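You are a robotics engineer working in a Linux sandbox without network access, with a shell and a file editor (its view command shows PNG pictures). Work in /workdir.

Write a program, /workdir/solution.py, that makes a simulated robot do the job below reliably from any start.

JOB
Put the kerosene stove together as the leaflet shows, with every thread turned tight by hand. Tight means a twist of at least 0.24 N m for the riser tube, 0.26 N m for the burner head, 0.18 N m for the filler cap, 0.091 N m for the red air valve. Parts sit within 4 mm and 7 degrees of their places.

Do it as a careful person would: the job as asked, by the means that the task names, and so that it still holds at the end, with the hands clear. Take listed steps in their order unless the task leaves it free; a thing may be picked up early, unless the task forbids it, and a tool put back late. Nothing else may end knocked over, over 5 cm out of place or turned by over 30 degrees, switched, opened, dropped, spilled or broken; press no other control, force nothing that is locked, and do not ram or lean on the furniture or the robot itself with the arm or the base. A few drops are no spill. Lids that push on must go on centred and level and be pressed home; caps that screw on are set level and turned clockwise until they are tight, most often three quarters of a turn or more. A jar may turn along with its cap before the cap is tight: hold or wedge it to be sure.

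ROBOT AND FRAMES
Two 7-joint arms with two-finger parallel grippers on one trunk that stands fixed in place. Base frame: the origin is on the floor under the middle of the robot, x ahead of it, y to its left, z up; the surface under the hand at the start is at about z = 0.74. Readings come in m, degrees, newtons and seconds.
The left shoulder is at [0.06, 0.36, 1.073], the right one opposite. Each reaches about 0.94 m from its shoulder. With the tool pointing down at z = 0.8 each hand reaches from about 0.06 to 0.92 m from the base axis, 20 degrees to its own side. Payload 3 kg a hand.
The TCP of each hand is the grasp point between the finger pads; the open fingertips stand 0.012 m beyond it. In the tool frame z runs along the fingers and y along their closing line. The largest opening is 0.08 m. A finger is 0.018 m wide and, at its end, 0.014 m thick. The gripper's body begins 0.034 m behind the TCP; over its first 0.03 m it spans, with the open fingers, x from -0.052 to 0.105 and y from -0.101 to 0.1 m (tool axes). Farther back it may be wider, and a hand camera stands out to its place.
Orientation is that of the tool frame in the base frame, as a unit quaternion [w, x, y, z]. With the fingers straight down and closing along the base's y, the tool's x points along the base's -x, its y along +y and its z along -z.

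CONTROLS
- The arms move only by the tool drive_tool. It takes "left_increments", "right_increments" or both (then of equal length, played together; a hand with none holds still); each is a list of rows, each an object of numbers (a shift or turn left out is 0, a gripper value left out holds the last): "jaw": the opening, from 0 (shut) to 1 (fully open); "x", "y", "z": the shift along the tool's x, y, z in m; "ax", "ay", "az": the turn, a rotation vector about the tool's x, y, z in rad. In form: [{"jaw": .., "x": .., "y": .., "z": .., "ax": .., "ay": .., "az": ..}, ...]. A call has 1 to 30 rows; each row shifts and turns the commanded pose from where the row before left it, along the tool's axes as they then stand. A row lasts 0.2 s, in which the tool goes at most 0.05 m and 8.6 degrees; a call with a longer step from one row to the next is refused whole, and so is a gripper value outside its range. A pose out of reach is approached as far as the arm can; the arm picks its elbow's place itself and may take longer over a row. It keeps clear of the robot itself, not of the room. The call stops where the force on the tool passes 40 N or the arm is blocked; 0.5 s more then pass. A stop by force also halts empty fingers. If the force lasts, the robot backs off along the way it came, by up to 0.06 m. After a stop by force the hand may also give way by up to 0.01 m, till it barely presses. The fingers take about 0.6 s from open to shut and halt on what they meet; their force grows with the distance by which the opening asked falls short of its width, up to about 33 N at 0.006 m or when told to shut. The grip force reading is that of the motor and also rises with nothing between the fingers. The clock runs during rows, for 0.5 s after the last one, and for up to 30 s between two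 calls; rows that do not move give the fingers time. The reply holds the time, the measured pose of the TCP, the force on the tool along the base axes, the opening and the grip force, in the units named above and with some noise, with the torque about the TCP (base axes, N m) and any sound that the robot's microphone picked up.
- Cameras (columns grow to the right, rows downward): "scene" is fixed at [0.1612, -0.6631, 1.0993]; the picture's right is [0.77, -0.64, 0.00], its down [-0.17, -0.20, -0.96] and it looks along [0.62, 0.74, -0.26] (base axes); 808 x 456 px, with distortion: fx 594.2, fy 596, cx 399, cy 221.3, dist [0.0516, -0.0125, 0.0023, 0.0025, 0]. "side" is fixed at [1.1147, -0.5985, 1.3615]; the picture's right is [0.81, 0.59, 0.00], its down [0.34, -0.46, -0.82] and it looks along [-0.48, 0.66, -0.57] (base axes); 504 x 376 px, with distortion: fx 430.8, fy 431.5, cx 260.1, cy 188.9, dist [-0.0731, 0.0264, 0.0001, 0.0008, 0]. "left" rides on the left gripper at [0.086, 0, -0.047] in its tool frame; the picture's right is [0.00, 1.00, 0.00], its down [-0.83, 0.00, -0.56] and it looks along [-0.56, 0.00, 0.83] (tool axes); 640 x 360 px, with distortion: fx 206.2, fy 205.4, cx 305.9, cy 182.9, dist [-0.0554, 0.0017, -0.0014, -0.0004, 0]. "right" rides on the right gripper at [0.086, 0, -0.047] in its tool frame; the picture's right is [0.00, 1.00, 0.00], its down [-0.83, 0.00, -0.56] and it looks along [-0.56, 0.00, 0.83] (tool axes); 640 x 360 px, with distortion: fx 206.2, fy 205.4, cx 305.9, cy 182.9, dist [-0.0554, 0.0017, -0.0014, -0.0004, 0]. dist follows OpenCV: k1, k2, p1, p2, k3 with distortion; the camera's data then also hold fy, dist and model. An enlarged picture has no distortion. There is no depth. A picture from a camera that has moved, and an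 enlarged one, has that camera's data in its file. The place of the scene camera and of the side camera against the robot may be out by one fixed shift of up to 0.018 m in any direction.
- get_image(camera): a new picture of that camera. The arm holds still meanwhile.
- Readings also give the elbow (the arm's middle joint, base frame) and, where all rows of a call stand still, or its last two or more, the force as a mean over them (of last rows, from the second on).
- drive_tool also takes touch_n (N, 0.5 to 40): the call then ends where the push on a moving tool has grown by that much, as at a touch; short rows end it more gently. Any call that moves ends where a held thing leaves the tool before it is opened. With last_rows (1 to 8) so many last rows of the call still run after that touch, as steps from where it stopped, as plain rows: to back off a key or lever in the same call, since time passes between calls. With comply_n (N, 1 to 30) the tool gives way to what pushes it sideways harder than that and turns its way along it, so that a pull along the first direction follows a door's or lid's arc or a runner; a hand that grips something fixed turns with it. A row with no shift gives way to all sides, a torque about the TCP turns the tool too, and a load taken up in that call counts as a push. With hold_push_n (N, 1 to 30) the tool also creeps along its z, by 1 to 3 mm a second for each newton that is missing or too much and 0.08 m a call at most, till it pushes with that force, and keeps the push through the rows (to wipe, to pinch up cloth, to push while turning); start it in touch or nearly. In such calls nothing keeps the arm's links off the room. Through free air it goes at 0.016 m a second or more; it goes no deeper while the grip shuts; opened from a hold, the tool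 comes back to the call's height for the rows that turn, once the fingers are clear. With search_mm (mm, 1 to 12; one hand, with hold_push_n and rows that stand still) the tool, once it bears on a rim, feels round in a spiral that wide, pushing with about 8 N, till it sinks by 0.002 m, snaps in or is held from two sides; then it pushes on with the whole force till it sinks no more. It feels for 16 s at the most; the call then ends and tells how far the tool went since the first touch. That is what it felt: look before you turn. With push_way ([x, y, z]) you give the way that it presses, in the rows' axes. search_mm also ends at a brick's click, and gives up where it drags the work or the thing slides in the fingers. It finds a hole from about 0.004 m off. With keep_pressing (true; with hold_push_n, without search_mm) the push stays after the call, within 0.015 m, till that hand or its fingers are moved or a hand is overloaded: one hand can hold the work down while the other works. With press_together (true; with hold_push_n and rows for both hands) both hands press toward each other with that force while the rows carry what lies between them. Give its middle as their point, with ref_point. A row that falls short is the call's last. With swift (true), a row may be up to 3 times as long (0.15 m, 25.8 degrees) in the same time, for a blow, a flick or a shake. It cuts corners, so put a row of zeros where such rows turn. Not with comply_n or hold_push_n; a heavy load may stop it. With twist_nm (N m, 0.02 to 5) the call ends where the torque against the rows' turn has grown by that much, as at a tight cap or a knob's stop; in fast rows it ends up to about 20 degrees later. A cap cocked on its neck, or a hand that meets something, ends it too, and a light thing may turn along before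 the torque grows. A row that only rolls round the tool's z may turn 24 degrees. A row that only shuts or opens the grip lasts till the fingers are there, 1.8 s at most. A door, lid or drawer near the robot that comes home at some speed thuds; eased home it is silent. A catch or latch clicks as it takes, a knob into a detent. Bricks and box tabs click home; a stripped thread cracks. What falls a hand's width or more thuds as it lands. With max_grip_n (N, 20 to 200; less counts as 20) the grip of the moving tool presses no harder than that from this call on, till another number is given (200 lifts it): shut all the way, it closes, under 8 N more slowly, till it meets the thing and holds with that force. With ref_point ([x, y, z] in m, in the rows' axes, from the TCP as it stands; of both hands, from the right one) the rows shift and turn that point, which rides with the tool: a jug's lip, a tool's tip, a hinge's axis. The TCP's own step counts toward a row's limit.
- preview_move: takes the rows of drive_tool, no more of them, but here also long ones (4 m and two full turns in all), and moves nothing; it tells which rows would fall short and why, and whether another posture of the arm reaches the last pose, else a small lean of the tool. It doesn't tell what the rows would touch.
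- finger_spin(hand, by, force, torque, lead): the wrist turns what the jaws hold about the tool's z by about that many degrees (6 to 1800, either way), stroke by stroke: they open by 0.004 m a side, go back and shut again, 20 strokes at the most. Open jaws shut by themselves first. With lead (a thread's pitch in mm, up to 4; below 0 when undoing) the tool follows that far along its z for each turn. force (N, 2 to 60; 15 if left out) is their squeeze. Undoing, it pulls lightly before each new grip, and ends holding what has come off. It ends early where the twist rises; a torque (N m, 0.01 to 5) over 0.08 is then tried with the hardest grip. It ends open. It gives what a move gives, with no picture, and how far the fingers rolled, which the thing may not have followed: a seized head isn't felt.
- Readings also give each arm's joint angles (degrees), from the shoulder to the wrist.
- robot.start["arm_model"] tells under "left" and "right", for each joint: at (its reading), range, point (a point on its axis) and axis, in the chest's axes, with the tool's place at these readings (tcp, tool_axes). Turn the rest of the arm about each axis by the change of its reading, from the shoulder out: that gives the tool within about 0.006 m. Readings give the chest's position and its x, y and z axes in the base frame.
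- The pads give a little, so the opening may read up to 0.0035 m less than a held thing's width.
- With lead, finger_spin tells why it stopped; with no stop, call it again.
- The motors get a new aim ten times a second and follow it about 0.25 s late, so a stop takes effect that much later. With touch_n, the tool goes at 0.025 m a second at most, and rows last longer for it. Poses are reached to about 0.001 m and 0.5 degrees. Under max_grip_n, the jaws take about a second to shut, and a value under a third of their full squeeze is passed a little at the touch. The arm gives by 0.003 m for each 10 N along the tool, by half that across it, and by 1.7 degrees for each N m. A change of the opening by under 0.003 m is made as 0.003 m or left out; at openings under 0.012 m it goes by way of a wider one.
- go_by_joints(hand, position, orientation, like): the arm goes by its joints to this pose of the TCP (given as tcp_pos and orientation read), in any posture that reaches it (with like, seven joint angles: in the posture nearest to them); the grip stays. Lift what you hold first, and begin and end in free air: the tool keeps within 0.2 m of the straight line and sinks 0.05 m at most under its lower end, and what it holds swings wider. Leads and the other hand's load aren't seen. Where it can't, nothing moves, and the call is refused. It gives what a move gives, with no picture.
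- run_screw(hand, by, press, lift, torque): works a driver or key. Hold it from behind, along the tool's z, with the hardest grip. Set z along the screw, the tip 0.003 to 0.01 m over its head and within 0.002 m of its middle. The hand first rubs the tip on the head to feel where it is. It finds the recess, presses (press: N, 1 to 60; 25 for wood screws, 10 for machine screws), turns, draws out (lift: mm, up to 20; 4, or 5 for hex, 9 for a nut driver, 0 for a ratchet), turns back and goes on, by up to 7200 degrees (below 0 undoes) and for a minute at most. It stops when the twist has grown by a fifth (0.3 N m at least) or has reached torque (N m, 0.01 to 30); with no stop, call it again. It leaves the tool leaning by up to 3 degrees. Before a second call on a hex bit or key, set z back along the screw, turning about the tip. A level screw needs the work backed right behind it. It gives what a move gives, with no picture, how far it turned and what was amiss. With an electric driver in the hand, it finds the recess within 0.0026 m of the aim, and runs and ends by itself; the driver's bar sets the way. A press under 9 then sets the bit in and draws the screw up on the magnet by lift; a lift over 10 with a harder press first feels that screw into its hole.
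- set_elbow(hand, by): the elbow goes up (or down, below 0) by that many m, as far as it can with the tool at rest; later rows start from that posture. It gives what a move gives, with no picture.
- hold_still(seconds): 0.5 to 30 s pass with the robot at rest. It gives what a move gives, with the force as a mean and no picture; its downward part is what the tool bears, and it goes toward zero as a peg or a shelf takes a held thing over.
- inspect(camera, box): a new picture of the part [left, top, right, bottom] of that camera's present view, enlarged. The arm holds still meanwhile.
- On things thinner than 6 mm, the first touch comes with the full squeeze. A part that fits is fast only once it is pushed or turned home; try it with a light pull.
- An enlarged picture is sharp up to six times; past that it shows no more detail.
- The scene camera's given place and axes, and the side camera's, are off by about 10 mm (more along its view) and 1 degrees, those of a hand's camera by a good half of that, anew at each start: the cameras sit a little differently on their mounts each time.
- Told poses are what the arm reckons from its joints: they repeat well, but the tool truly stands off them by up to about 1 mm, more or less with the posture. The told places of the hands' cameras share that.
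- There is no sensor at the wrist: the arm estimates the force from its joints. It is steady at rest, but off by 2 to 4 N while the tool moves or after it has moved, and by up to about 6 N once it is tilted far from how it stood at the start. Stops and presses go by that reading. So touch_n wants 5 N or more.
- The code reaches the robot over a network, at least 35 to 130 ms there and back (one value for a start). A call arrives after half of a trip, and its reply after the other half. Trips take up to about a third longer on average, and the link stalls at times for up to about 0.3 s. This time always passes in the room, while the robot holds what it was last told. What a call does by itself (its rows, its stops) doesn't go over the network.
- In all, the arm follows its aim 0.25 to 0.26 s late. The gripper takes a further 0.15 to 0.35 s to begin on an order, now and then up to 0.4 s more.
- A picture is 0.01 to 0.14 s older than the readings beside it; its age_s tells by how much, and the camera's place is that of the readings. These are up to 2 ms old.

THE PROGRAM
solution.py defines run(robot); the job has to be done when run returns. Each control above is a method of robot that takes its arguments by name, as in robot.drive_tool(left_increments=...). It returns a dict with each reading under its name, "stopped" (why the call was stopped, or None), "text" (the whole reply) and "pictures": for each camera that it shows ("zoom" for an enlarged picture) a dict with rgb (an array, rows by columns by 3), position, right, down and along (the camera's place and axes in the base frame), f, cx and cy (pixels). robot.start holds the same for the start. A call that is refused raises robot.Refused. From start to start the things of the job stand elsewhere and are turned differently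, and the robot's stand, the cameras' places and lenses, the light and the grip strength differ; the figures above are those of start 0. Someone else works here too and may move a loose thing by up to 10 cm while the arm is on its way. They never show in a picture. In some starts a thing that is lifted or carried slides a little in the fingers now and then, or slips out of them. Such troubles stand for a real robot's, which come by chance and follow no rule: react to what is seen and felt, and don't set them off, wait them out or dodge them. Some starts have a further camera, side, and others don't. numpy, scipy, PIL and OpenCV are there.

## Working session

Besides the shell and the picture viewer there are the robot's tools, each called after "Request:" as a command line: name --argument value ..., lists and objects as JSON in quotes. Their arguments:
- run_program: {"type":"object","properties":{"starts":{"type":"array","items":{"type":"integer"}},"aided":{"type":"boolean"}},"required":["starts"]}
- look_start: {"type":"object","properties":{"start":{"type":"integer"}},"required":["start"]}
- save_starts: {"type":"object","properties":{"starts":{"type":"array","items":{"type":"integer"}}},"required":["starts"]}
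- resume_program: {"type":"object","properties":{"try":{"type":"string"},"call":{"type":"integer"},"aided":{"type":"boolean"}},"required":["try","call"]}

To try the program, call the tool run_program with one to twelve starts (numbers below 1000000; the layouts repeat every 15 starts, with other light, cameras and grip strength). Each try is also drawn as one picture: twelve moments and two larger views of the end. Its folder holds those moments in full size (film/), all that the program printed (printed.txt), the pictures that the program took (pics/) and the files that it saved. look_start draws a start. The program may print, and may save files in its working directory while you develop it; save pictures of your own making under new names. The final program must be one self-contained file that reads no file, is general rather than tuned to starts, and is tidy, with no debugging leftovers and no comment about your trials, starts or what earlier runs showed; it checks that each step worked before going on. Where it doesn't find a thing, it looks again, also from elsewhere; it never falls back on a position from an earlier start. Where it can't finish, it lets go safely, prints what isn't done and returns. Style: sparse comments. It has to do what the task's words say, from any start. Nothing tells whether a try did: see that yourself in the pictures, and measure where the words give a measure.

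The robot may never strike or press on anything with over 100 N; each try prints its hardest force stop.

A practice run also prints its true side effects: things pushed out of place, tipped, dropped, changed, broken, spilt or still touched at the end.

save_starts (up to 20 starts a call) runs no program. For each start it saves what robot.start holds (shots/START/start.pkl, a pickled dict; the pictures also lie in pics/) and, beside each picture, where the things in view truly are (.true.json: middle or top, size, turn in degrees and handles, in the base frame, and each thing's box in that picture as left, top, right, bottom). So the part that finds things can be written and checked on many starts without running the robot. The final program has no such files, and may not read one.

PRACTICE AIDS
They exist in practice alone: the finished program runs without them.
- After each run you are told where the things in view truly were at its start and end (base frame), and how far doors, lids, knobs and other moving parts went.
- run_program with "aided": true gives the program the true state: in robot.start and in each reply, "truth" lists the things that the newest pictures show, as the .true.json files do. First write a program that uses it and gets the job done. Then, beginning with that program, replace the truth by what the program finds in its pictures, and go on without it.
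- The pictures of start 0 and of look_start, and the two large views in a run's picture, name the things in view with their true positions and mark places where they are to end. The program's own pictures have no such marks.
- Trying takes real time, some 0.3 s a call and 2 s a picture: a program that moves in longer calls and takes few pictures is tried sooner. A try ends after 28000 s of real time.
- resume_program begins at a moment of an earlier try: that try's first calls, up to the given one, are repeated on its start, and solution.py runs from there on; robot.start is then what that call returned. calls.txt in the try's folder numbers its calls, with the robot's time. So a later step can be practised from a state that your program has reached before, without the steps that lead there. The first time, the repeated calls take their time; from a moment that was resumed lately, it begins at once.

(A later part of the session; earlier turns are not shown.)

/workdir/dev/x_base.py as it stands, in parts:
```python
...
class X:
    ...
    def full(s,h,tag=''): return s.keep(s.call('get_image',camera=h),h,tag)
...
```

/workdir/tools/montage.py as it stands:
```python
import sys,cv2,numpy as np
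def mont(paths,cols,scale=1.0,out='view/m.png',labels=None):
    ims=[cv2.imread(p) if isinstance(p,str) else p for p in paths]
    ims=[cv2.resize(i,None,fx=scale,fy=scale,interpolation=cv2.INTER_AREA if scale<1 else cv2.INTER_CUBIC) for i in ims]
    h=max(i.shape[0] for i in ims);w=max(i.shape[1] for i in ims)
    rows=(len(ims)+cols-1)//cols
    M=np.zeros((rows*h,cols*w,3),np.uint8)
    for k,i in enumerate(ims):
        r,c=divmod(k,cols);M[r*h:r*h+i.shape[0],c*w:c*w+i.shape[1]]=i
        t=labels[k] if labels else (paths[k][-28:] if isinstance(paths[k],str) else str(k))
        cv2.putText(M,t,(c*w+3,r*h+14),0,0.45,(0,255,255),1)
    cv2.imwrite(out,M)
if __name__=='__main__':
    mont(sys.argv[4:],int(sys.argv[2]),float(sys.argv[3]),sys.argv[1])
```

View /workdir/view/m.png

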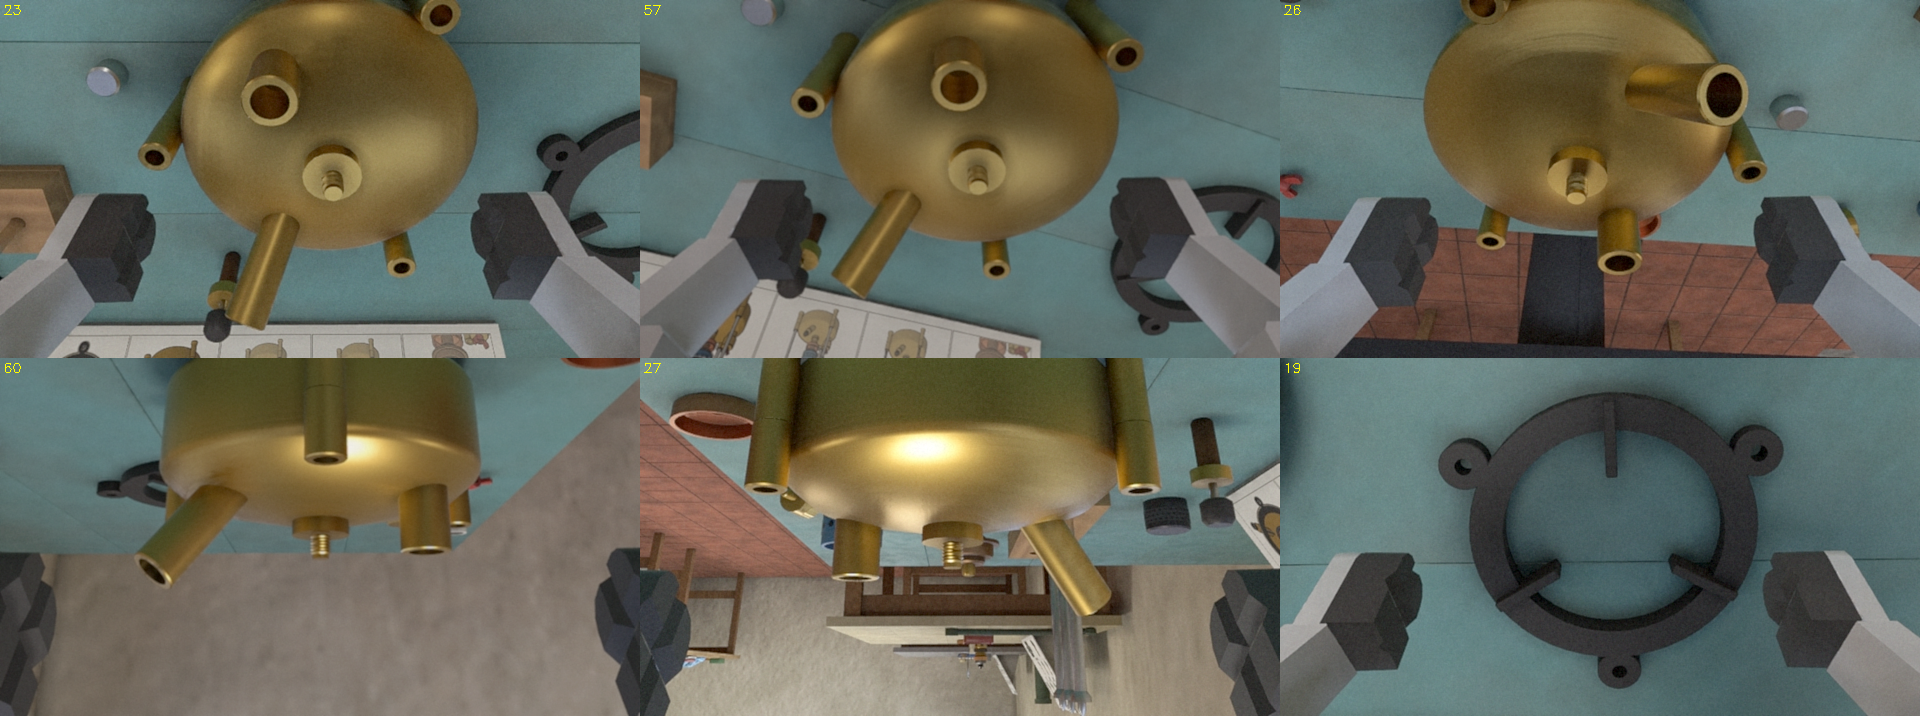

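```bash
cd /workdir; mkdir -p src; cat > src/a_geom.py <<'E'
"""Assembles the kerosene stove in the order of its leaflet.

Every part has a 3-D model. The hand cameras are calibrated on the fingers, parts are found by
colour and measured by fitting their models to the edges in enlarged pictures. Grasps and paths
are chosen with a model of the arms and of the things on the table.
"""
import itertools

import cv2
import numpy as np
from scipy.spatial import ConvexHull
from scipy.spatial.transform import Rotation

MM = 1e-3
DEG = np.pi / 180
EX, EY, EZ = np.eye(3)
EYE = np.eye(4)


# ---------------------------------------------------------------- poses

def norm(v):
    return np.linalg.norm(v, axis=-1)


def unit(v):
    v = np.asarray(v, float)
    return v / np.maximum(norm(v), 1e-12)[..., None]


def rot(vector):
    return cv2.Rodrigues(np.asarray(vector, float))[0]


def rotvec(R):
    return Rotation.from_matrix(R).as_rotvec()


def pose(p=(0, 0, 0), R=None):
    T = np.eye(4)
    T[:3, 3] = p
    if R is not None:
        T[:3, :3] = R
    return T


def inv(T):
    return pose(-T[:3, :3].T @ T[:3, 3], T[:3, :3].T)


def apply(T, points):
    return np.asarray(points) @ T[:3, :3].T + T[:3, 3]


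def shifted(T, by):
    return pose(T[:3, 3] + by, T[:3, :3])


def turned(T, vector, about):
    R = rot(vector)
    return pose(about + R @ (T[:3, 3] - about), R @ T[:3, :3])


def spin(angle):
    return pose(R=rot(EZ * angle))


def lift(z):
    return pose(EZ * z)


def angle_between(a, b):
    return np.arctan2(norm(np.cross(a, b)), np.dot(a, b))


def swing(a, b):
    """The least rotation that takes direction a to b, as a vector."""
    axis = np.cross(a, b)
    if norm(axis) < 1e-9:
        axis = np.cross(a, [0.36, 0.48, 0.8])
    return unit(axis) * angle_between(a, b)


def heading(v):
    return np.arctan2(v[1], v[0])


def bearing(angle):
    return np.array([np.cos(angle), np.sin(angle), 0.0])


def wrap(angle, period=2 * np.pi):
    return (angle + period / 2) % period - period / 2


# ---------------------------------------------------------------- shapes

class Lathe:
    """Solid of revolution. The profile (r, z in mm) runs outward, up and inward again."""

    def __init__(self, paint, profile, T=EYE):
        self.paint, self.T = paint, T
        self.a = np.array(profile, float) * MM
        self.b = np.roll(self.a, -1, 0)
        step = self.b - self.a
        self.length = norm(step)
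        self.n = unit(step[:, ::-1] * [1, -1])
        self.real = self.a[:, 0] + self.b[:, 0] > 0
        z = self.a[:, 1]
        self.centre = apply(T, EZ * (z.min() + z.max()) / 2)
        self.radius = np.hypot(self.a[:, 0].max(), np.ptp(z) / 2)

    def edges(self, eye, step):
        """Points, tangents and outward directions of the creases and outlines that face the eye."""
        eye = apply(inv(self.T), eye)
        count = np.where(self.a[:, 0] > 0, np.clip(self.a[:, 0] * 2 * np.pi / step, 12, 160), 0).astype(int)
        i = np.repeat(np.arange(len(count)), count)
        phi = np.concatenate([np.arange(n) * 2 * np.pi / max(n, 1) for n in count])
        points, before, after = (revolve(v, phi) for v in (self.a[i], self.n[i - 1], self.n[i]))
        front = [((eye - points) * n).sum(1) > 0 for n in (before, after)]
        sharp = (before * after).sum(1) < np.cos(24 * DEG)
        keep = (front[0] != front[1]) | (front[0] & sharp)
        rims = points, revolve(np.array([[1.0, 0.0]]), phi + np.pi / 2), unit(before + after), keep

        j = np.flatnonzero(self.real & (np.abs(self.n[:, 0]) > 0.05))
        count = np.clip(np.round(self.length[j] / step), 1, 60).astype(int)
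        along = np.concatenate([(np.arange(n) + 0.5) / n for n in count])[:, None]
        j = np.repeat(j, count)
        a, n, d = self.a[j], self.n[j], (self.b - self.a)[j]
        cos = (n[:, 0] * a[:, 0] - n[:, 1] * (eye[2] - a[:, 1])) / (n[:, 0] * max(norm(eye[:2]), 1e-9))
        sides = []
        for sign in (-1, 1):
            phi = heading(eye) + sign * np.arccos(np.clip(cos, -1, 1))
            sides.append((revolve(a + along * d, phi), unit(revolve(d, phi)), revolve(n, phi), np.abs(cos) < 1))
        points, tangents, outward, keep = map(np.concatenate, zip(rims, *sides))
        R = self.T[:3, :3]
        return apply(self.T, points), tangents @ R.T, outward @ R.T, keep

    def hit(self, origins, rays):
        """Distance along each ray to the surface, infinite where it misses."""
        o, d = apply(inv(self.T), origins), rays @ self.T[:3, :3]
        a, span = self.a[self.real], (self.b - self.a)[self.real]
        dz = np.where(np.abs(span[:, 1]) < 2e-6, 2e-6, span[:, 1])
        slope, z = span[:, 0] / dz, o[:, 2:] - a[:, 1]
        r, dr = a[:, 0] + slope * z, slope * d[:, 2:]
        A = (d[:, :2] ** 2).sum(1)[:, None] - dr ** 2
        B = (o[:, :2] * d[:, :2]).sum(1)[:, None] - r * dr
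        C = (o[:, :2] ** 2).sum(1)[:, None] - r ** 2
        best = np.full(len(o), np.inf)
        with np.errstate(all='ignore'):
            root = np.sqrt(B * B - A * C)
            for t in ((-B - root) / A, (-B + root) / A):
                part = (z + t * d[:, 2:]) / dz
                best = np.minimum(best, np.where((t > 0) & (part >= 0) & (part <= 1), t, np.inf).min(1))
        return best

    def cloud(self, step):
        out = []
        for a, b, length in zip(self.a[self.real], self.b[self.real], self.length[self.real]):
            for p in np.linspace(a, b, int(length / step) + 1, endpoint=False):
                out.append(revolve(p[None], np.linspace(0, 2 * np.pi, int(p[0] * 2 * np.pi / step) + 4)[:-1]))
        return apply(self.T, np.concatenate(out))


def revolve(rz, phi):
    return np.stack([rz[:, 0] * np.cos(phi), rz[:, 0] * np.sin(phi), rz[:, 1] + 0 * phi], 1)


class Convex:
    """Convex solid round some corners (mm)."""

    def __init__(self, paint, corners, T=EYE):
        self.paint = paint
        self.corners = apply(T, np.array(corners, float) * MM)
        self.hull = ConvexHull(self.corners)
        self.planes = self.hull.equations
        self.creases = sorted((*sorted(np.delete(self.hull.simplices[i], k)), i, j)
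                              for i, row in enumerate(self.hull.neighbors) for k, j in enumerate(row)
                              if i < j and self.planes[i, :3] @ self.planes[j, :3] < 0.99)
        self.centre = self.corners.mean(0)
        self.radius = norm(self.corners - self.centre).max()

    def edges(self, eye, step):
        p, q, i, j = np.array(self.creases).T
        count = np.clip(np.round(norm(self.corners[q] - self.corners[p]) / step), 1, 60).astype(int)
        along = np.concatenate([(np.arange(n) + 0.5) / n for n in count])[:, None]
        p, q, i, j = (np.repeat(v, count) for v in (p, q, i, j))
        d = self.corners[q] - self.corners[p]
        front = self.planes[:, :3] @ eye + self.planes[:, 3] > 0
        return self.corners[p] + along * d, unit(d), unit(self.planes[i, :3] + self.planes[j, :3]), front[i] | front[j]

    def hit(self, origins, rays):
        rate, height = rays @ self.planes[:, :3].T, origins @ self.planes[:, :3].T + self.planes[:, 3]
        t = -height / np.where(np.abs(rate) < 1e-12, 1e-12, rate)
        enter, leave = np.where(rate < 0, t, -np.inf).max(1), np.where(rate >= 0, t, np.inf).min(1)
        return np.where((enter < leave) & (leave > 0), np.maximum(enter, 0), np.inf)

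    def cloud(self, step):
        out = []
        for triangle in self.corners[self.hull.simplices]:
            n = int(norm(triangle - np.roll(triangle, 1, 0)).max() / step) + 1
            out.append(np.array([(i, j, n - i - j) for i in range(n + 1) for j in range(n + 1 - i)]) / n @ triangle)
        return thin(np.concatenate(out), step * 0.7)


def block(paint, xs, ys, zs, T=EYE):
    return Convex(paint, list(itertools.product(xs, ys, zs)), T)


def thin(points, step):
    return points[np.unique(np.round(points / step).astype(int), axis=0, return_index=True)[1]]


class Model:
    """A rigid thing. Its origin is the middle of its foot and its z is its axis."""

    def __init__(self, *solids, folds=0):
        self.solids, self.folds = solids, folds
        self.points = None

    def edges(self, eye, step):
        return map(np.concatenate, zip(*(s.edges(eye, step) for s in self.solids)))

    def hit(self, origins, rays):
        """For each ray the distance to the model and the number of the solid that it meets."""
        origins = np.broadcast_to(origins, rays.shape)
        distance, which = np.full(len(rays), np.inf), np.full(len(rays), -1)
        for k, solid in enumerate(self.solids):
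            near = np.flatnonzero(norm(np.cross(solid.centre - origins, rays)) < solid.radius)
            if len(near):
                t = solid.hit(origins[near], rays[near])
                closer = t < distance[near]
                distance[near[closer]], which[near[closer]] = t[closer], k
        return distance, which

    @property
    def cloud(self):
        if self.points is None:
            self.points = thin(np.concatenate([s.cloud(3.5 * MM) for s in self.solids]), 2.5 * MM)
        return self.points

    @property
    def centre(self):
        return (self.cloud.min(0) + self.cloud.max(0)) / 2

    @property
    def radius(self):
        return norm(self.cloud - self.centre).max()
E
cat > /tmp/tri.py <<'E'
import pickle,numpy as np
np.set_printoptions(precision=1,suppress=True)
S=pickle.load(open('runs/005_start13/shots.pkl','rb'))
C={23:dict(neck=(270,101),stud=(333,191),A=(155,156),B=(401,267),C=(441,14),pump=(246,322)),
57:dict(neck=(319,86),stud=(339,186),A=(168,102),B=(356,269),C=(486,55),pump=(211,284)),
26:dict(neck=(340,262),stud=(296,197),A=(470,171),C=(211,241),B=(205,5),pump=(443,95)),
60:dict(neck=(425,192),stud=(320,199),A=(325,101),pump=(154,214)),
27:dict(neck=(216,220),stud=(312,209),C=(126,131),B=(500,132),pump=(458,248))}
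from scipy.optimize import least_squares
from scipy.spatial.transform import Rotation as Rot
names=['neck','stud','A','B','C','pump']
def res(v):
    P=dict(zip(names,v[:18].reshape(6,3)));out=[]
    for i,c in C.items():
        s=S[i];A=np.array([s['right'],s['down'],s['along']]);d=v[18:24] if s['hand']=='left' else v[24:30]
        for n,uv in c.items():
            x=Rot.from_rotvec(d[3:]).as_matrix()@(A@(P[n]-s['position'])-d[:3])
            out+=[s['cx']+s['f']*x[0]/x[2]-uv[0],s['cy']+s['f']*x[1]/x[2]-uv[1]]
    return np.r_[out,v[18:]/np.tile([.005]*3+[.01]*3,2)]
r=least_squares(res,np.r_[np.tile([.73,0,.83],6),np.zeros(12)])
P=r.x[:18].reshape(6,3)*1e3
print(P,r.x[18:]*1e3,np.abs(r.fun).max())
for n,p in zip(names,P): d=p-P[1];print(n,'r %.1f ang %.1f z %.1f'%(np.hypot(*d[:2]),np.degrees(np.arctan2(d[1],d[0])),p[2]-740))
E
python3 /tmp/tri.py
```

```text
[[681.6  -6.4 840.7]
 [728.3  20.1 839.6]
 [727.6 -68.1 815.7]
 [805.2  62.4 815.5]
 [652.6  65.3 815.9]
 [799.7 -21.8 851.6]] [  0.5   3.7  -0.9  -7.2  -7.5   5.3  -5.3   3.3  -8.4   8.2 -14.    0.3] 2.7943425614927264
neck r 53.8 ang -150.4 z 100.7
stud r 0.0 ang 0.0 z 99.6
A r 88.3 ang -90.4 z 75.7
B r 87.7 ang 28.8 z 75.5
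C r 88.2 ang 149.2 z 75.9
pump r 82.8 ang -30.4 z 111.6
```

```bash
cd /workdir; cat > src/c_vision.py <<'E'


# ---------------------------------------------------------------- measuring in pictures

MOUNT = pose([0.086, 0, -0.047], np.array([EY, -unit([0.8275, 0, 0.5614]), unit([-0.5614, 0, 0.8275])]).T)
WAYS = 8


class View:
    """A picture with its camera. `mount` is the true place of a hand camera on its tool."""

    def __init__(self, picture, mount=MOUNT):
        axes = Rotation.from_matrix(np.array([picture[k] for k in ('right', 'down', 'along')]).T).as_matrix()
        self.tool = pose(picture['position'], axes) @ inv(MOUNT)
        self.T = self.tool @ mount
        self.rgb = np.ascontiguousarray(picture['rgb'][..., :3])
        self.size = np.array(self.rgb.shape[1::-1])
        self.f = np.array([picture['f'], picture.get('fy', picture['f'])], float)
        self.c = np.array([picture['cx'], picture['cy']], float)
        self.dist = np.array(picture.get('dist', np.zeros(5)), float)
        self.slopes = self.maps = None

    @property
    def eye(self):
        return self.T[:3, 3]

    def project(self, points):
        return lens_project(apply(inv(self.T), points), self.f, self.c, self.dist)

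    def rays(self, pixels):
        K = np.array([[self.f[0], 0, self.c[0]], [0, self.f[1], self.c[1]], [0, 0, 1]])
        flat = cv2.undistortPoints(np.asarray(pixels, float).reshape(-1, 1, 2), K, self.dist)[:, 0]
        return unit(np.c_[flat, np.ones(len(flat))]) @ self.T[:3, :3].T

    def on_level(self, pixels, z):
        rays = self.rays(pixels)
        return self.eye + rays * ((z - self.eye[2]) / np.minimum(rays[:, 2], -1e-3))[:, None]

    def inside(self, pixels, margin=3):
        return ((pixels > margin) & (pixels < self.size - 1 - margin)).all(-1)

    def pixel_size(self, point):
        return max(abs((point - self.eye) @ self.T[:3, 2]), 0.02) / self.f[0]

    def gradients(self):
        if self.slopes is None:
            r, g, b = cv2.split((self.rgb.astype(np.float32) / 255) ** 0.75 * 255)
            planes = [cv2.GaussianBlur(p, (0, 0), s) for p, s in
                      (((r + g + b) / 3, 0.9), ((r - g) * 0.9, 1.3), ((r + g - 2 * b) * 0.4, 1.3))]
            self.slopes = [cv2.Sobel(cv2.merge(planes), cv2.CV_32F, dx, 1 - dx, scale=1 / 8) for dx in (1, 0)]
            self.grain = max(0.8, 2.2 * float(np.percentile(norm(self.slopes[0][::3, ::3]), 40)))
        return self.slopes

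    def strength(self, ridge):
        ridge = np.maximum(ridge, 0)
        return ridge / (ridge + self.grain)

    def edge_maps(self, blur):
        """For each direction a map of how near a sharp edge across it is, less the clutter round about."""
        if self.maps is None:
            gx, gy = self.gradients()
            self.maps = []
            for k in range(WAYS):
                c, s = np.float32(np.cos(k * np.pi / WAYS)), np.float32(np.sin(k * np.pi / WAYS))
                across, along = norm(gx * c + gy * s), norm(gy * c - gx * s)
                self.maps.append(self.strength(across - cv2.GaussianBlur(across, (0, 0), 3) - 0.7 * along - 0.2 * self.grain))
        near = [cv2.GaussianBlur(m, (0, 0), blur) for m in self.maps]
        return np.array([(m - 0.7 * cv2.GaussianBlur(m, (0, 0), 3 * blur + 2)) * blur for m in near])

    def crossings(self, pixels, normals, reach):
        """The three strongest edges along each normal: their offsets and strengths."""
        s = np.arange(-reach - 5, reach + 5.1, 0.5)
        tangents = normals[:, ::-1] * [1, -1]
        slopes = [0, 0]
        for aside in (-1.5, 0, 1.5):
            at = ((pixels + aside * tangents)[:, None] + s[:, None] * normals[:, None]).astype(np.float32)
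            for k, g in enumerate(self.gradients()):
                slopes[k] = slopes[k] + cv2.remap(g, at, None, cv2.INTER_LINEAR, borderMode=cv2.BORDER_REPLICATE) / 3
        across, along = (norm(slopes[0] * v[:, :1, None] + slopes[1] * v[:, 1:, None]) for v in (normals, tangents))
        ridge = across - cv2.GaussianBlur(across, (31, 1), 6, sigmaY=0.01)
        left, mid, right = ridge[:, :-2], ridge[:, 1:-1], ridge[:, 2:]
        peak = (mid > left) & (mid >= right) & (np.abs(s[1:-1]) <= reach)
        strength = peak * self.strength(mid - 0.5 * along[:, 1:-1] - 0.2 * self.grain)
        offset = s[1:-1] + 0.25 * (left - right) / np.minimum(left - 2 * mid + right, -1e-9) * peak
        best = np.argsort(-strength, 1)[:, :3]
        return np.take_along_axis(offset, best, 1), np.take_along_axis(strength, best, 1)


def lens_project(local, f, c, dist):
    depth = np.maximum(local[..., 2], 1e-3)
    x, y = local[..., 0] / depth, local[..., 1] / depth
    if dist.any():
        r2 = np.minimum(x * x + y * y, 5.0)
        g = 1 + dist[0] * r2 + dist[1] * r2 ** 2
        x, y = (x * g + 2 * dist[2] * x * y + dist[3] * (r2 + 2 * x * x),
                y * g + dist[2] * (r2 + 2 * y * y) + 2 * dist[3] * x * y)
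    return np.stack([x, y], -1) * f + c


def hidden(points, eye, things):
    rays = unit(eye - points)
    out = np.zeros(len(points), bool)
    for model, T in things:
        out |= model.hit(apply(inv(T), points), rays @ T[:3, :3])[0] < norm(eye - points)
    return out


def outline(view, model, T, others=(), spacing=5):
    """The model's visible edge points, with their pixels and their normals in the picture."""
    step = spacing * view.pixel_size(apply(T, model.centre))
    points, tangents, outward, keep = model.edges(apply(inv(T), view.eye), step)
    points, tangents, outward = apply(T, points[keep]), tangents[keep] @ T[:3, :3].T, outward[keep] @ T[:3, :3].T
    pixels = view.project(points)
    keep = view.inside(pixels) & (points[:, 2] > -1)
    keep[keep] = ~hidden(points[keep] + 0.15 * MM * outward[keep], view.eye, [(model, T), *others])
    points, pixels = points[keep], pixels[keep]
    along = unit(view.project(points + 0.1 * MM * tangents[keep]) - pixels)
    return points, pixels, along[:, ::-1] * [1, -1]


def search(view, model, T, shifts, others=(), blur=2.0, maps=None):
    """How well the model's edges fit the picture at each of the shifts."""
    points, _, normals = outline(view, model, T, others)
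    if len(points) < 10:
        return np.zeros(len(shifts))
    some = slice(None, None, len(points) // 250 + 1)
    way = np.round(np.arctan2(normals[some, 1], normals[some, 0]) * WAYS / np.pi).astype(int) % WAYS
    maps = view.edge_maps(blur) if maps is None else maps
    scores = []
    for part in np.array_split(shifts, len(shifts) // 2000 + 1):
        pixels = view.project(points[some] + part[:, None])
        u, v = np.moveaxis(np.clip(np.round(pixels), 0, view.size - 1).astype(int), -1, 0)
        scores.append((maps[way, v, u] * view.inside(pixels, 0)).mean(1))
    return np.concatenate(scores)


def grid(reach, step, axes=np.eye(3)):
    ticks = [np.arange(-int(r / step), int(r / step) + 1) * step for r in reach]
    return np.stack(np.meshgrid(*ticks, indexing='ij'), -1).reshape(-1, 3) @ axes.T


def refine(views, model, T, slack, others=(), axes=np.eye(3), prior=None, widths=(3, 2, 1.3, 1)):
    """Fits the pose to the edges. `slack`: how far it may shift along and turn about the axes, from the prior."""
    prior = T if prior is None else prior
    about = apply(prior, model.centre)
    stiffness = np.diag(1 / np.asarray(slack, float) ** 2)
    quality = 0.0
    for width in widths:
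        rows, centre = [], apply(T, model.centre)
        for view in views:
            points, pixels, normals = outline(view, model, T, others)
            if len(points) >= 10:
                grad = np.stack([((view.project(points + 1e-5 * a) - pixels) * normals).sum(1) / 1e-5 for a in np.eye(3)], 1)
                rows.append((np.c_[grad @ axes, np.cross(points - centre, grad) @ axes],
                             *view.crossings(pixels, normals, 3 * width + 1)))
        if not rows:
            return T, 0.0
        J, offsets, strengths = map(np.concatenate, zip(*rows))
        drift = np.r_[(centre - about) @ axes, rotvec(T[:3, :3] @ prior[:3, :3].T) @ axes]
        x = np.zeros(6)
        for _ in range(5):
            like = strengths * np.exp(-0.5 * ((offsets - (J @ x)[:, None]) / width) ** 2)
            like /= like.sum(1, keepdims=True) + 0.25
            weight = min(1.0, 120 * len(rows) / len(J)) / width ** 2
            x = np.linalg.solve(weight * (J.T * like.sum(1)) @ J + stiffness,
                                weight * J.T @ (like * offsets).sum(1) - stiffness @ drift)
        quality = (strengths * np.exp(-0.5 * ((offsets - (J @ x)[:, None]) / 1.2) ** 2)).max(1).mean()
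        T = shifted(turned(T, axes @ x[3:], centre), axes @ x[:3])
    return T, float(quality)


def locate(views, model, guesses, reach, slack, others=(), axes=np.eye(3), tries=3):
    """Searches round the guessed poses, then refines the best matches."""
    size = min(v.pixel_size(apply(guesses[0], model.centre)) for v in views)
    cells = np.prod([2 * r / size for r in reach if r > 0]) ** (1 / np.count_nonzero(reach))
    blur = float(np.clip(cells / (70 if np.count_nonzero(reach) < 3 else 22), 1.5, 6))
    shifts = grid(reach, blur * size, axes)
    maps = [v.edge_maps(blur) for v in views]
    found = []
    for guess in guesses:
        scores = sum(search(v, model, guess, shifts, others, maps=m) for v, m in zip(views, maps))
        for _ in range(tries):
            k = scores.argmax()
            found.append((scores[k], shifted(guess, shifts[k])))
            scores[norm(shifts - shifts[k]) < 3.5 * blur * size] = -1
    found.sort(key=lambda f: -f[0])
    widths = (max(2.5, 1.3 * blur), 2, 1.3, 1)
    return max((refine(views, model, T, slack, others, axes, widths=widths) for _, T in found[:tries]), key=lambda f: f[1])
E
cat > tools/lib.py <<'E'
import pickle,sys,os,glob,json
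sys.path.insert(0,'/workdir/tools')
from montage import mont
def load_src(g,upto='z'):
    for f in sorted(glob.glob('/workdir/src/*.py')):
        if os.path.basename(f)[0]<=upto: exec(compile(open(f).read(),f,'exec'),g)
load_src(globals(),os.environ.get('UPTO','y'))
np.set_printoptions(precision=2,suppress=True,linewidth=170)
def shots(run):
    S=pickle.load(open(f'{run}/shots.pkl','rb'))
    for s in S:
        if s['rgb'].ndim<3: s['rgb']=cv2.imdecode(s['rgb'],1)
    return S
def overlay(view,things,others=(),k=1,crop=None,gamma=0.75,spacing=4):
    im=(255*(view.rgb[:,:,::-1]/255.)**gamma).astype('uint8')
    im=cv2.resize(im,None,fx=k,fy=k,interpolation=cv2.INTER_CUBIC); allp=[]
    for i,(m,T) in enumerate(things):
        _,px,_=outline(view,m,T,[t for j,t in enumerate(things) if j!=i]+list(others),spacing); allp.append(px)
        for u,v in (px+0.5)*k-0.5: cv2.circle(im,(int(round(u*4)),int(round(v*4))),2,[(255,0,255),(0,255,0),(0,255,255)][i%3],-1,cv2.LINE_AA,2)
    if crop:
        px=allp[0]
        if len(px)==0: return cv2.resize(im,(crop,crop))
        c=((px.min(0)+px.max(0))/2+0.5)*k; w=int(np.ptp(px,axis=0).max()*k*1.15)+8
        im=cv2.resize(cv2.getRectSubPix(im,(w,w),(float(c[0]),float(c[1]))),(crop,crop),interpolation=cv2.INTER_AREA)
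    return im
def cropped(view,things,size=380,others=(),gamma=0.75):
    _,px,_=outline(view,*things[0])
    k=1 if len(px)==0 else float(np.clip(size/(np.ptp(px,axis=0).max()*1.15+4),0.5,6))
    return overlay(view,things,others,k,size,gamma,spacing=max(1.5,6/k))
def param_fit(items,p,sig,widths=(4,3,2,1.3,1,1),say=True):
    """items(p) -> list of (view, camT, model, T, others); p dict of params; sig dict of prior sigmas"""
    keys=list(sig); p0=dict(p); p=dict(p)
    def geom(p,fix=None):
        out=[]
        for n,(view,camT,model,T,others) in enumerate(items(p)):
            view.T=camT
            step=fix[n][0] if fix else 4*view.pixel_size(apply(T,model.solids[0].centre))
            P,tg,ow,keep=model.edges(apply(inv(T),view.eye),step)
            P=apply(T,P); px=view.project(P)
            if fix:
                out.append(px[fix[n][1]] if len(px)==len(fix[n][1]) else None); continue
            keep=keep&view.inside(px)
            keep[keep]=~hidden(P[keep]+0.15e-3*ow[keep]@T[:3,:3].T,view.eye,[(model,T),*others])
            al=unit(view.project(P[keep]+1e-4*tg[keep]@T[:3,:3].T)-px[keep])
            out.append((step,keep,px[keep],al[:,::-1]*[1,-1],view))
        return out
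    for w in widths:
        G=geom(p); cr=[g[4].crossings(g[2],g[3],3*w+1) if len(g[2]) else (np.zeros((0,3)),)*2 for g in G]
        off=np.concatenate([c[0] for c in cr]); st=np.concatenate([c[1] for c in cr]); J=[]
        for k in keys:
            e=sig[k]*1e-4; q=dict(p); q[k]+=e
            J.append(np.concatenate([((a-g[2])*g[3]).sum(1)/e if a is not None else np.zeros(len(g[2])) for a,g in zip(geom(q,G),G)]))
        J=np.array(J).T; K=np.diag([1/sig[k]**2 for k in keys]); dr=np.array([p[k]-p0[k] for k in keys]); x=np.zeros(len(keys))
        for _ in range(6):
            L=st*np.exp(-.5*((off-(J@x)[:,None])/w)**2); L/=L.sum(1,keepdims=True)+.25
            H=.3/w**2*(J.T*L.sum(1))@J+K; x=np.linalg.solve(H,.3/w**2*J.T@(L*off).sum(1)-K@dr)
        for k,d in zip(keys,x): p[k]+=d
    sd=np.sqrt(np.diag(np.linalg.inv(H)))
    qs=[(c[1]*np.exp(-.5*(c[0]/1.2)**2)).max(1).mean() if len(c[0]) else 0 for c in cr]
    if say: print(', '.join(f'{k}={p[k]:.2f}'+(f'({s:.1f})' if s>0.15 else '') for k,s in zip(keys,sd))); print('q',np.array(qs))
    geom(p)
    return p
E
cat > dev/m_tank.py <<'E'
import sys; sys.path.insert(0,'tools')
from lib import *
S=shots('runs/005_start13')
def tube(ro,ri,z0,z1,depth,c=0.6): return [(0,z0),(ro,z0),(ro,z1-c),(ro-c,z1),(ri,z1),(ri,z1-depth),(0,z1-depth)]
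def tank(p):
    R=p['R']; zs=p['zs']; zt=p['zt']
    dome=[(0,p['zb']),(R-5,p['zb']),(R-2.2,p['zb']+.7),(R-.6,p['zb']+2.4),(R,p['zb']+5),(R,zs-3),(R-.7,zs-.3),(R-2.5,zs+2),(R-5,zs+3.6),(60,p['z60']),(45,p['z45']),(30,p['z30']),(13,zt),(0,zt)]
    s=[Lathe('brass',dome),Lathe('brass',[(0,75),(p['rb'],75),(p['rb'],p['zboss']),(p['rs'],p['zboss']),(p['rs'],p['zstud']-1),(p['rs']-.9,p['zstud']),(0,p['zstud'])])]
    for a in (30,150,270):
        s.append(Lathe('brass',[(0,0),(p['rf'],0),(p['rf'],4),(p['rso'],9)]+tube(p['rso'],p['rsi'],0,p['zso'],28)[2:],pose(bearing(a*DEG)*p['Rs']*MM)))
    s.append(Lathe('brass',tube(p['rno'],p['rni'],60,p['zn'],22),pose(bearing(p['an']*DEG)*p['Rn']*MM)))
    s.append(Lathe('brass',tube(p['rpo'],p['rpi'],-65,0,40),spin(p['ap']*DEG)@pose([p['Rp']*MM,0,p['zp']*MM],rot(EY*p['tp']*DEG))))
    return Model(*s)
p=dict(R=80,zb=10,zs=57,zt=81,z60=68,z45=74,z30=78.5,rb=13,zboss=88,rs=4,zstud=99.6,rf=9,rso=8,rsi=4.6,zso=75.7,Rs=88,rno=11,rni=7.8,zn=100.7,an=210,Rn=54,rpo=10,rpi=7.5,ap=330,Rp=82.8,zp=111.6,tp=38)
sig={k:2 for k in p}
p.update(x=728.3,y=20.1,yaw=-0.7); sig.update(x=3,y=3,yaw=2)
cam0=dict(left=[.5,3.7,-.9,.41,.43,-.3],right=[-5.3,3.3,-8.4,-.47,.8,0],scene=[0]*6,side=[0]*6)
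def camT(p,c,view): return view.tool@MOUNT@pose([p[f'{c}{i}']*MM for i in range(3)],rot([p[f'{c}{i}']*DEG for i in range(3,6)]))
for c in cam0:
    for i in range(6): p[f'{c}{i}']=cam0[c][i]
for c in('left','right'):
    for i in range(6): sig[f'{c}{i}']=5 if i<3 else .6
ids=[22,23,24,25,26,27,28,56,57,58,59,60]
V={i:View(S[i]) for i in range(len(S))}
def TK(p): return pose([p['x']*MM,p['y']*MM,0.74],rot(EZ*p['yaw']*DEG))
def items(p):
    m=tank(p); return [(V[i],camT(p,S[i]['hand'],V[i]),m,TK(p),[]) for i in ids]
if __name__=='__main__':
    p=param_fit(items,p,sig,(5,4,3,2,2,1.3,1,1))
    m=tank(p)
    for c,i in(('scene',61),('side',74)):
        v=V[i]; T,q=locate([v],m,[TK(p)],[.03,.03,.03],[.02]*3+[.03]*3,tries=5); 
        D=inv(v.T)@TK(p)@inv(T)@v.T; print(c,q,D[:3,3]*1e3,rotvec(D[:3,:3])/DEG)
        for k in range(6): p[f'{c}{k}']=np.r_[D[:3,3]*1e3,rotvec(D[:3,:3])/DEG][k]; sig[f'{c}{k}']=10 if k<3 else 1
    ids+=[61,74]
    p=param_fit(items,p,sig,(3,2,1.3,1,1))
    pickle.dump(p,open('dev/p_tank.pkl','wb')); m=tank(p)
    mont([overlay(V[i],[(m,TK(p))])[:376,:640] if i!=61 else overlay(V[i],[(m,TK(p))])[60:436,84:724] for i in (23,26,60,27,61,74)],3,1,'view/m.png')
E
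time python3 dev/m_tank.py
```

```text
R=79.84, zb=14.52(0.3), zs=61.06(0.3), zt=81.00(2.0), z60=73.09(0.3), z45=76.14(0.3), z30=79.36(0.4), rb=13.97, zboss=88.66(0.2), rs=4.54, zstud=99.66(0.3), rf=9.49(0.2), rso=8.45, rsi=4.69, zso=75.47(0.2), Rs=88.28(0.2), rno=11.44, rni=7.65, zn=100.59(0.2), an=210.06, Rn=54.27, rpo=10.37, rpi=7.16, ap=329.99, Rp=83.48(0.2), zp=111.03(0.3), tp=39.95(0.2), x=728.64, y=20.28, yaw=-0.98, left0=-0.28, left1=2.67, left2=-1.04(0.5), left3=0.26, left4=0.80, left5=-0.14, right0=-2.17, right1=1.91, right2=-7.92(0.5), right3=-0.64, right4=0.36, right5=0.28
q [0.56 0.59 0.6  0.5  0.56 0.5  0.56 0.37 0.42 0.49 0.26 0.56]
scene 0.6248903530267339 [3.42 0.48 6.6 ] [-0.61 -0.33  0.25]
side 0.721621736569013 [-4.54 11.93 -0.52] [ 0.34 -0.09 -0.54]
R=79.79, zb=14.07(0.2), zs=61.19(0.2), zt=81.00(2.0), z60=73.75(0.2), z45=76.31(0.3), z30=79.57(0.4), rb=13.95, zboss=88.78(0.2), rs=4.62, zstud=99.70(0.2), rf=9.59, rso=8.43, rsi=4.71, zso=75.60(0.2), Rs=88.24, rno=11.45, rni=7.66, zn=100.73(0.2), an=209.98, Rn=54.24, rpo=10.39, rpi=7.23, ap=329.99, Rp=83.35(0.2), zp=111.09(0.2), tp=40.02(0.2), x=728.67, y=20.25, yaw=-0.96, left0=-0.29, left1=2.69, left2=-0.98(0.4), left3=0.23, left4=0.80, left5=-0.15, right0=-2.20, right1=1.87, right2=-7.80(0.5), right3=-0.68, right4=0.35, right5=0.26, scene0=3.18(1.2), scene1=0.84(1.0), scene2=6.11(1.7), scene3=-0.58, scene4=-0.32, scene5=0.22, side0=-4.52(1.8), side1=11.05(1.5), side2=-0.84(1.8), side3=0.29, side4=-0.09, side5=-0.53
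q [0.57 0.59 0.6  0.5  0.56 0.49 0.56 0.37 0.42 0.49 0.25 0.54 0.68 0.72]
real	0m25.914s
user	0m26.973s
sys	0m0.401s
```

View /workdir/view/m.png

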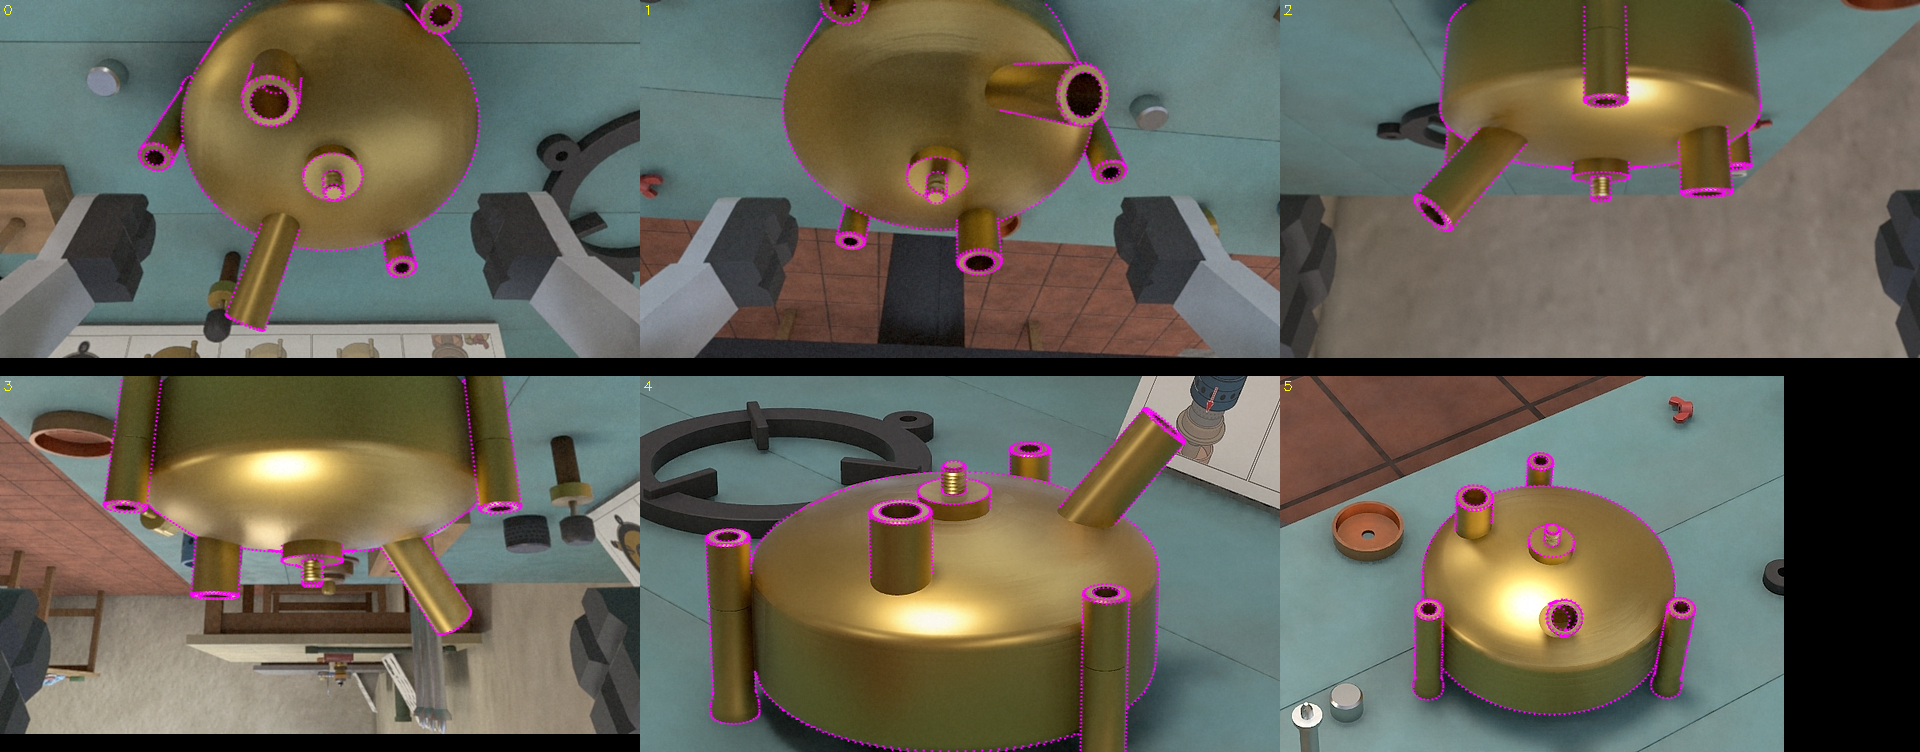

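```bash
cd /workdir; cat > /tmp/d.py <<'E'
exec(open('dev/m_tank.py').read().split("if __name__")[0])
p=pickle.load(open('dev/p_tank.pkl','rb')); m=tank(p); v=V[61]; v.T=camT(p,'scene',v)
cv2.imwrite('view/m.png',overlay(v,[(m,TK(p))],k=3)[0:700,900:2100])
s=m.solids[-1]; eye=apply(inv(TK(p)),v.eye)
P,t,o,k=s.edges(eye,0.003); P=P[k];o=o[k]
d,w=m.hit(P+o*.15e-3,unit(eye-P)); print(np.c_[d*1e3,w][-45:].T)
E
python3 /tmp/d.py
```

```text
[[ 1.48  1.48  1.48  1.48  1.48  1.48  1.48  1.48  1.48  1.48 43.93 39.05 33.56 27.79 21.7  15.24  6.89   inf   inf   inf   inf   inf   inf   inf   inf   inf   inf
    inf   inf   inf   inf   inf  1.47  1.48  1.48  1.48  1.48  1.48  1.48  1.48  1.48  1.48  1.48  1.48  1.48]
 [ 6.    6.    6.    6.    6.    6.    6.    6.    6.    6.    0.    0.    0.    0.    0.    0.    0.   -1.   -1.   -1.   -1.   -1.   -1.   -1.   -1.   -1.   -1.
  -1.   -1.   -1.   -1.   -1.    6.    6.    6.    6.    6.    6.    6.    6.    6.    6.    6.    6.    6.  ]]
```

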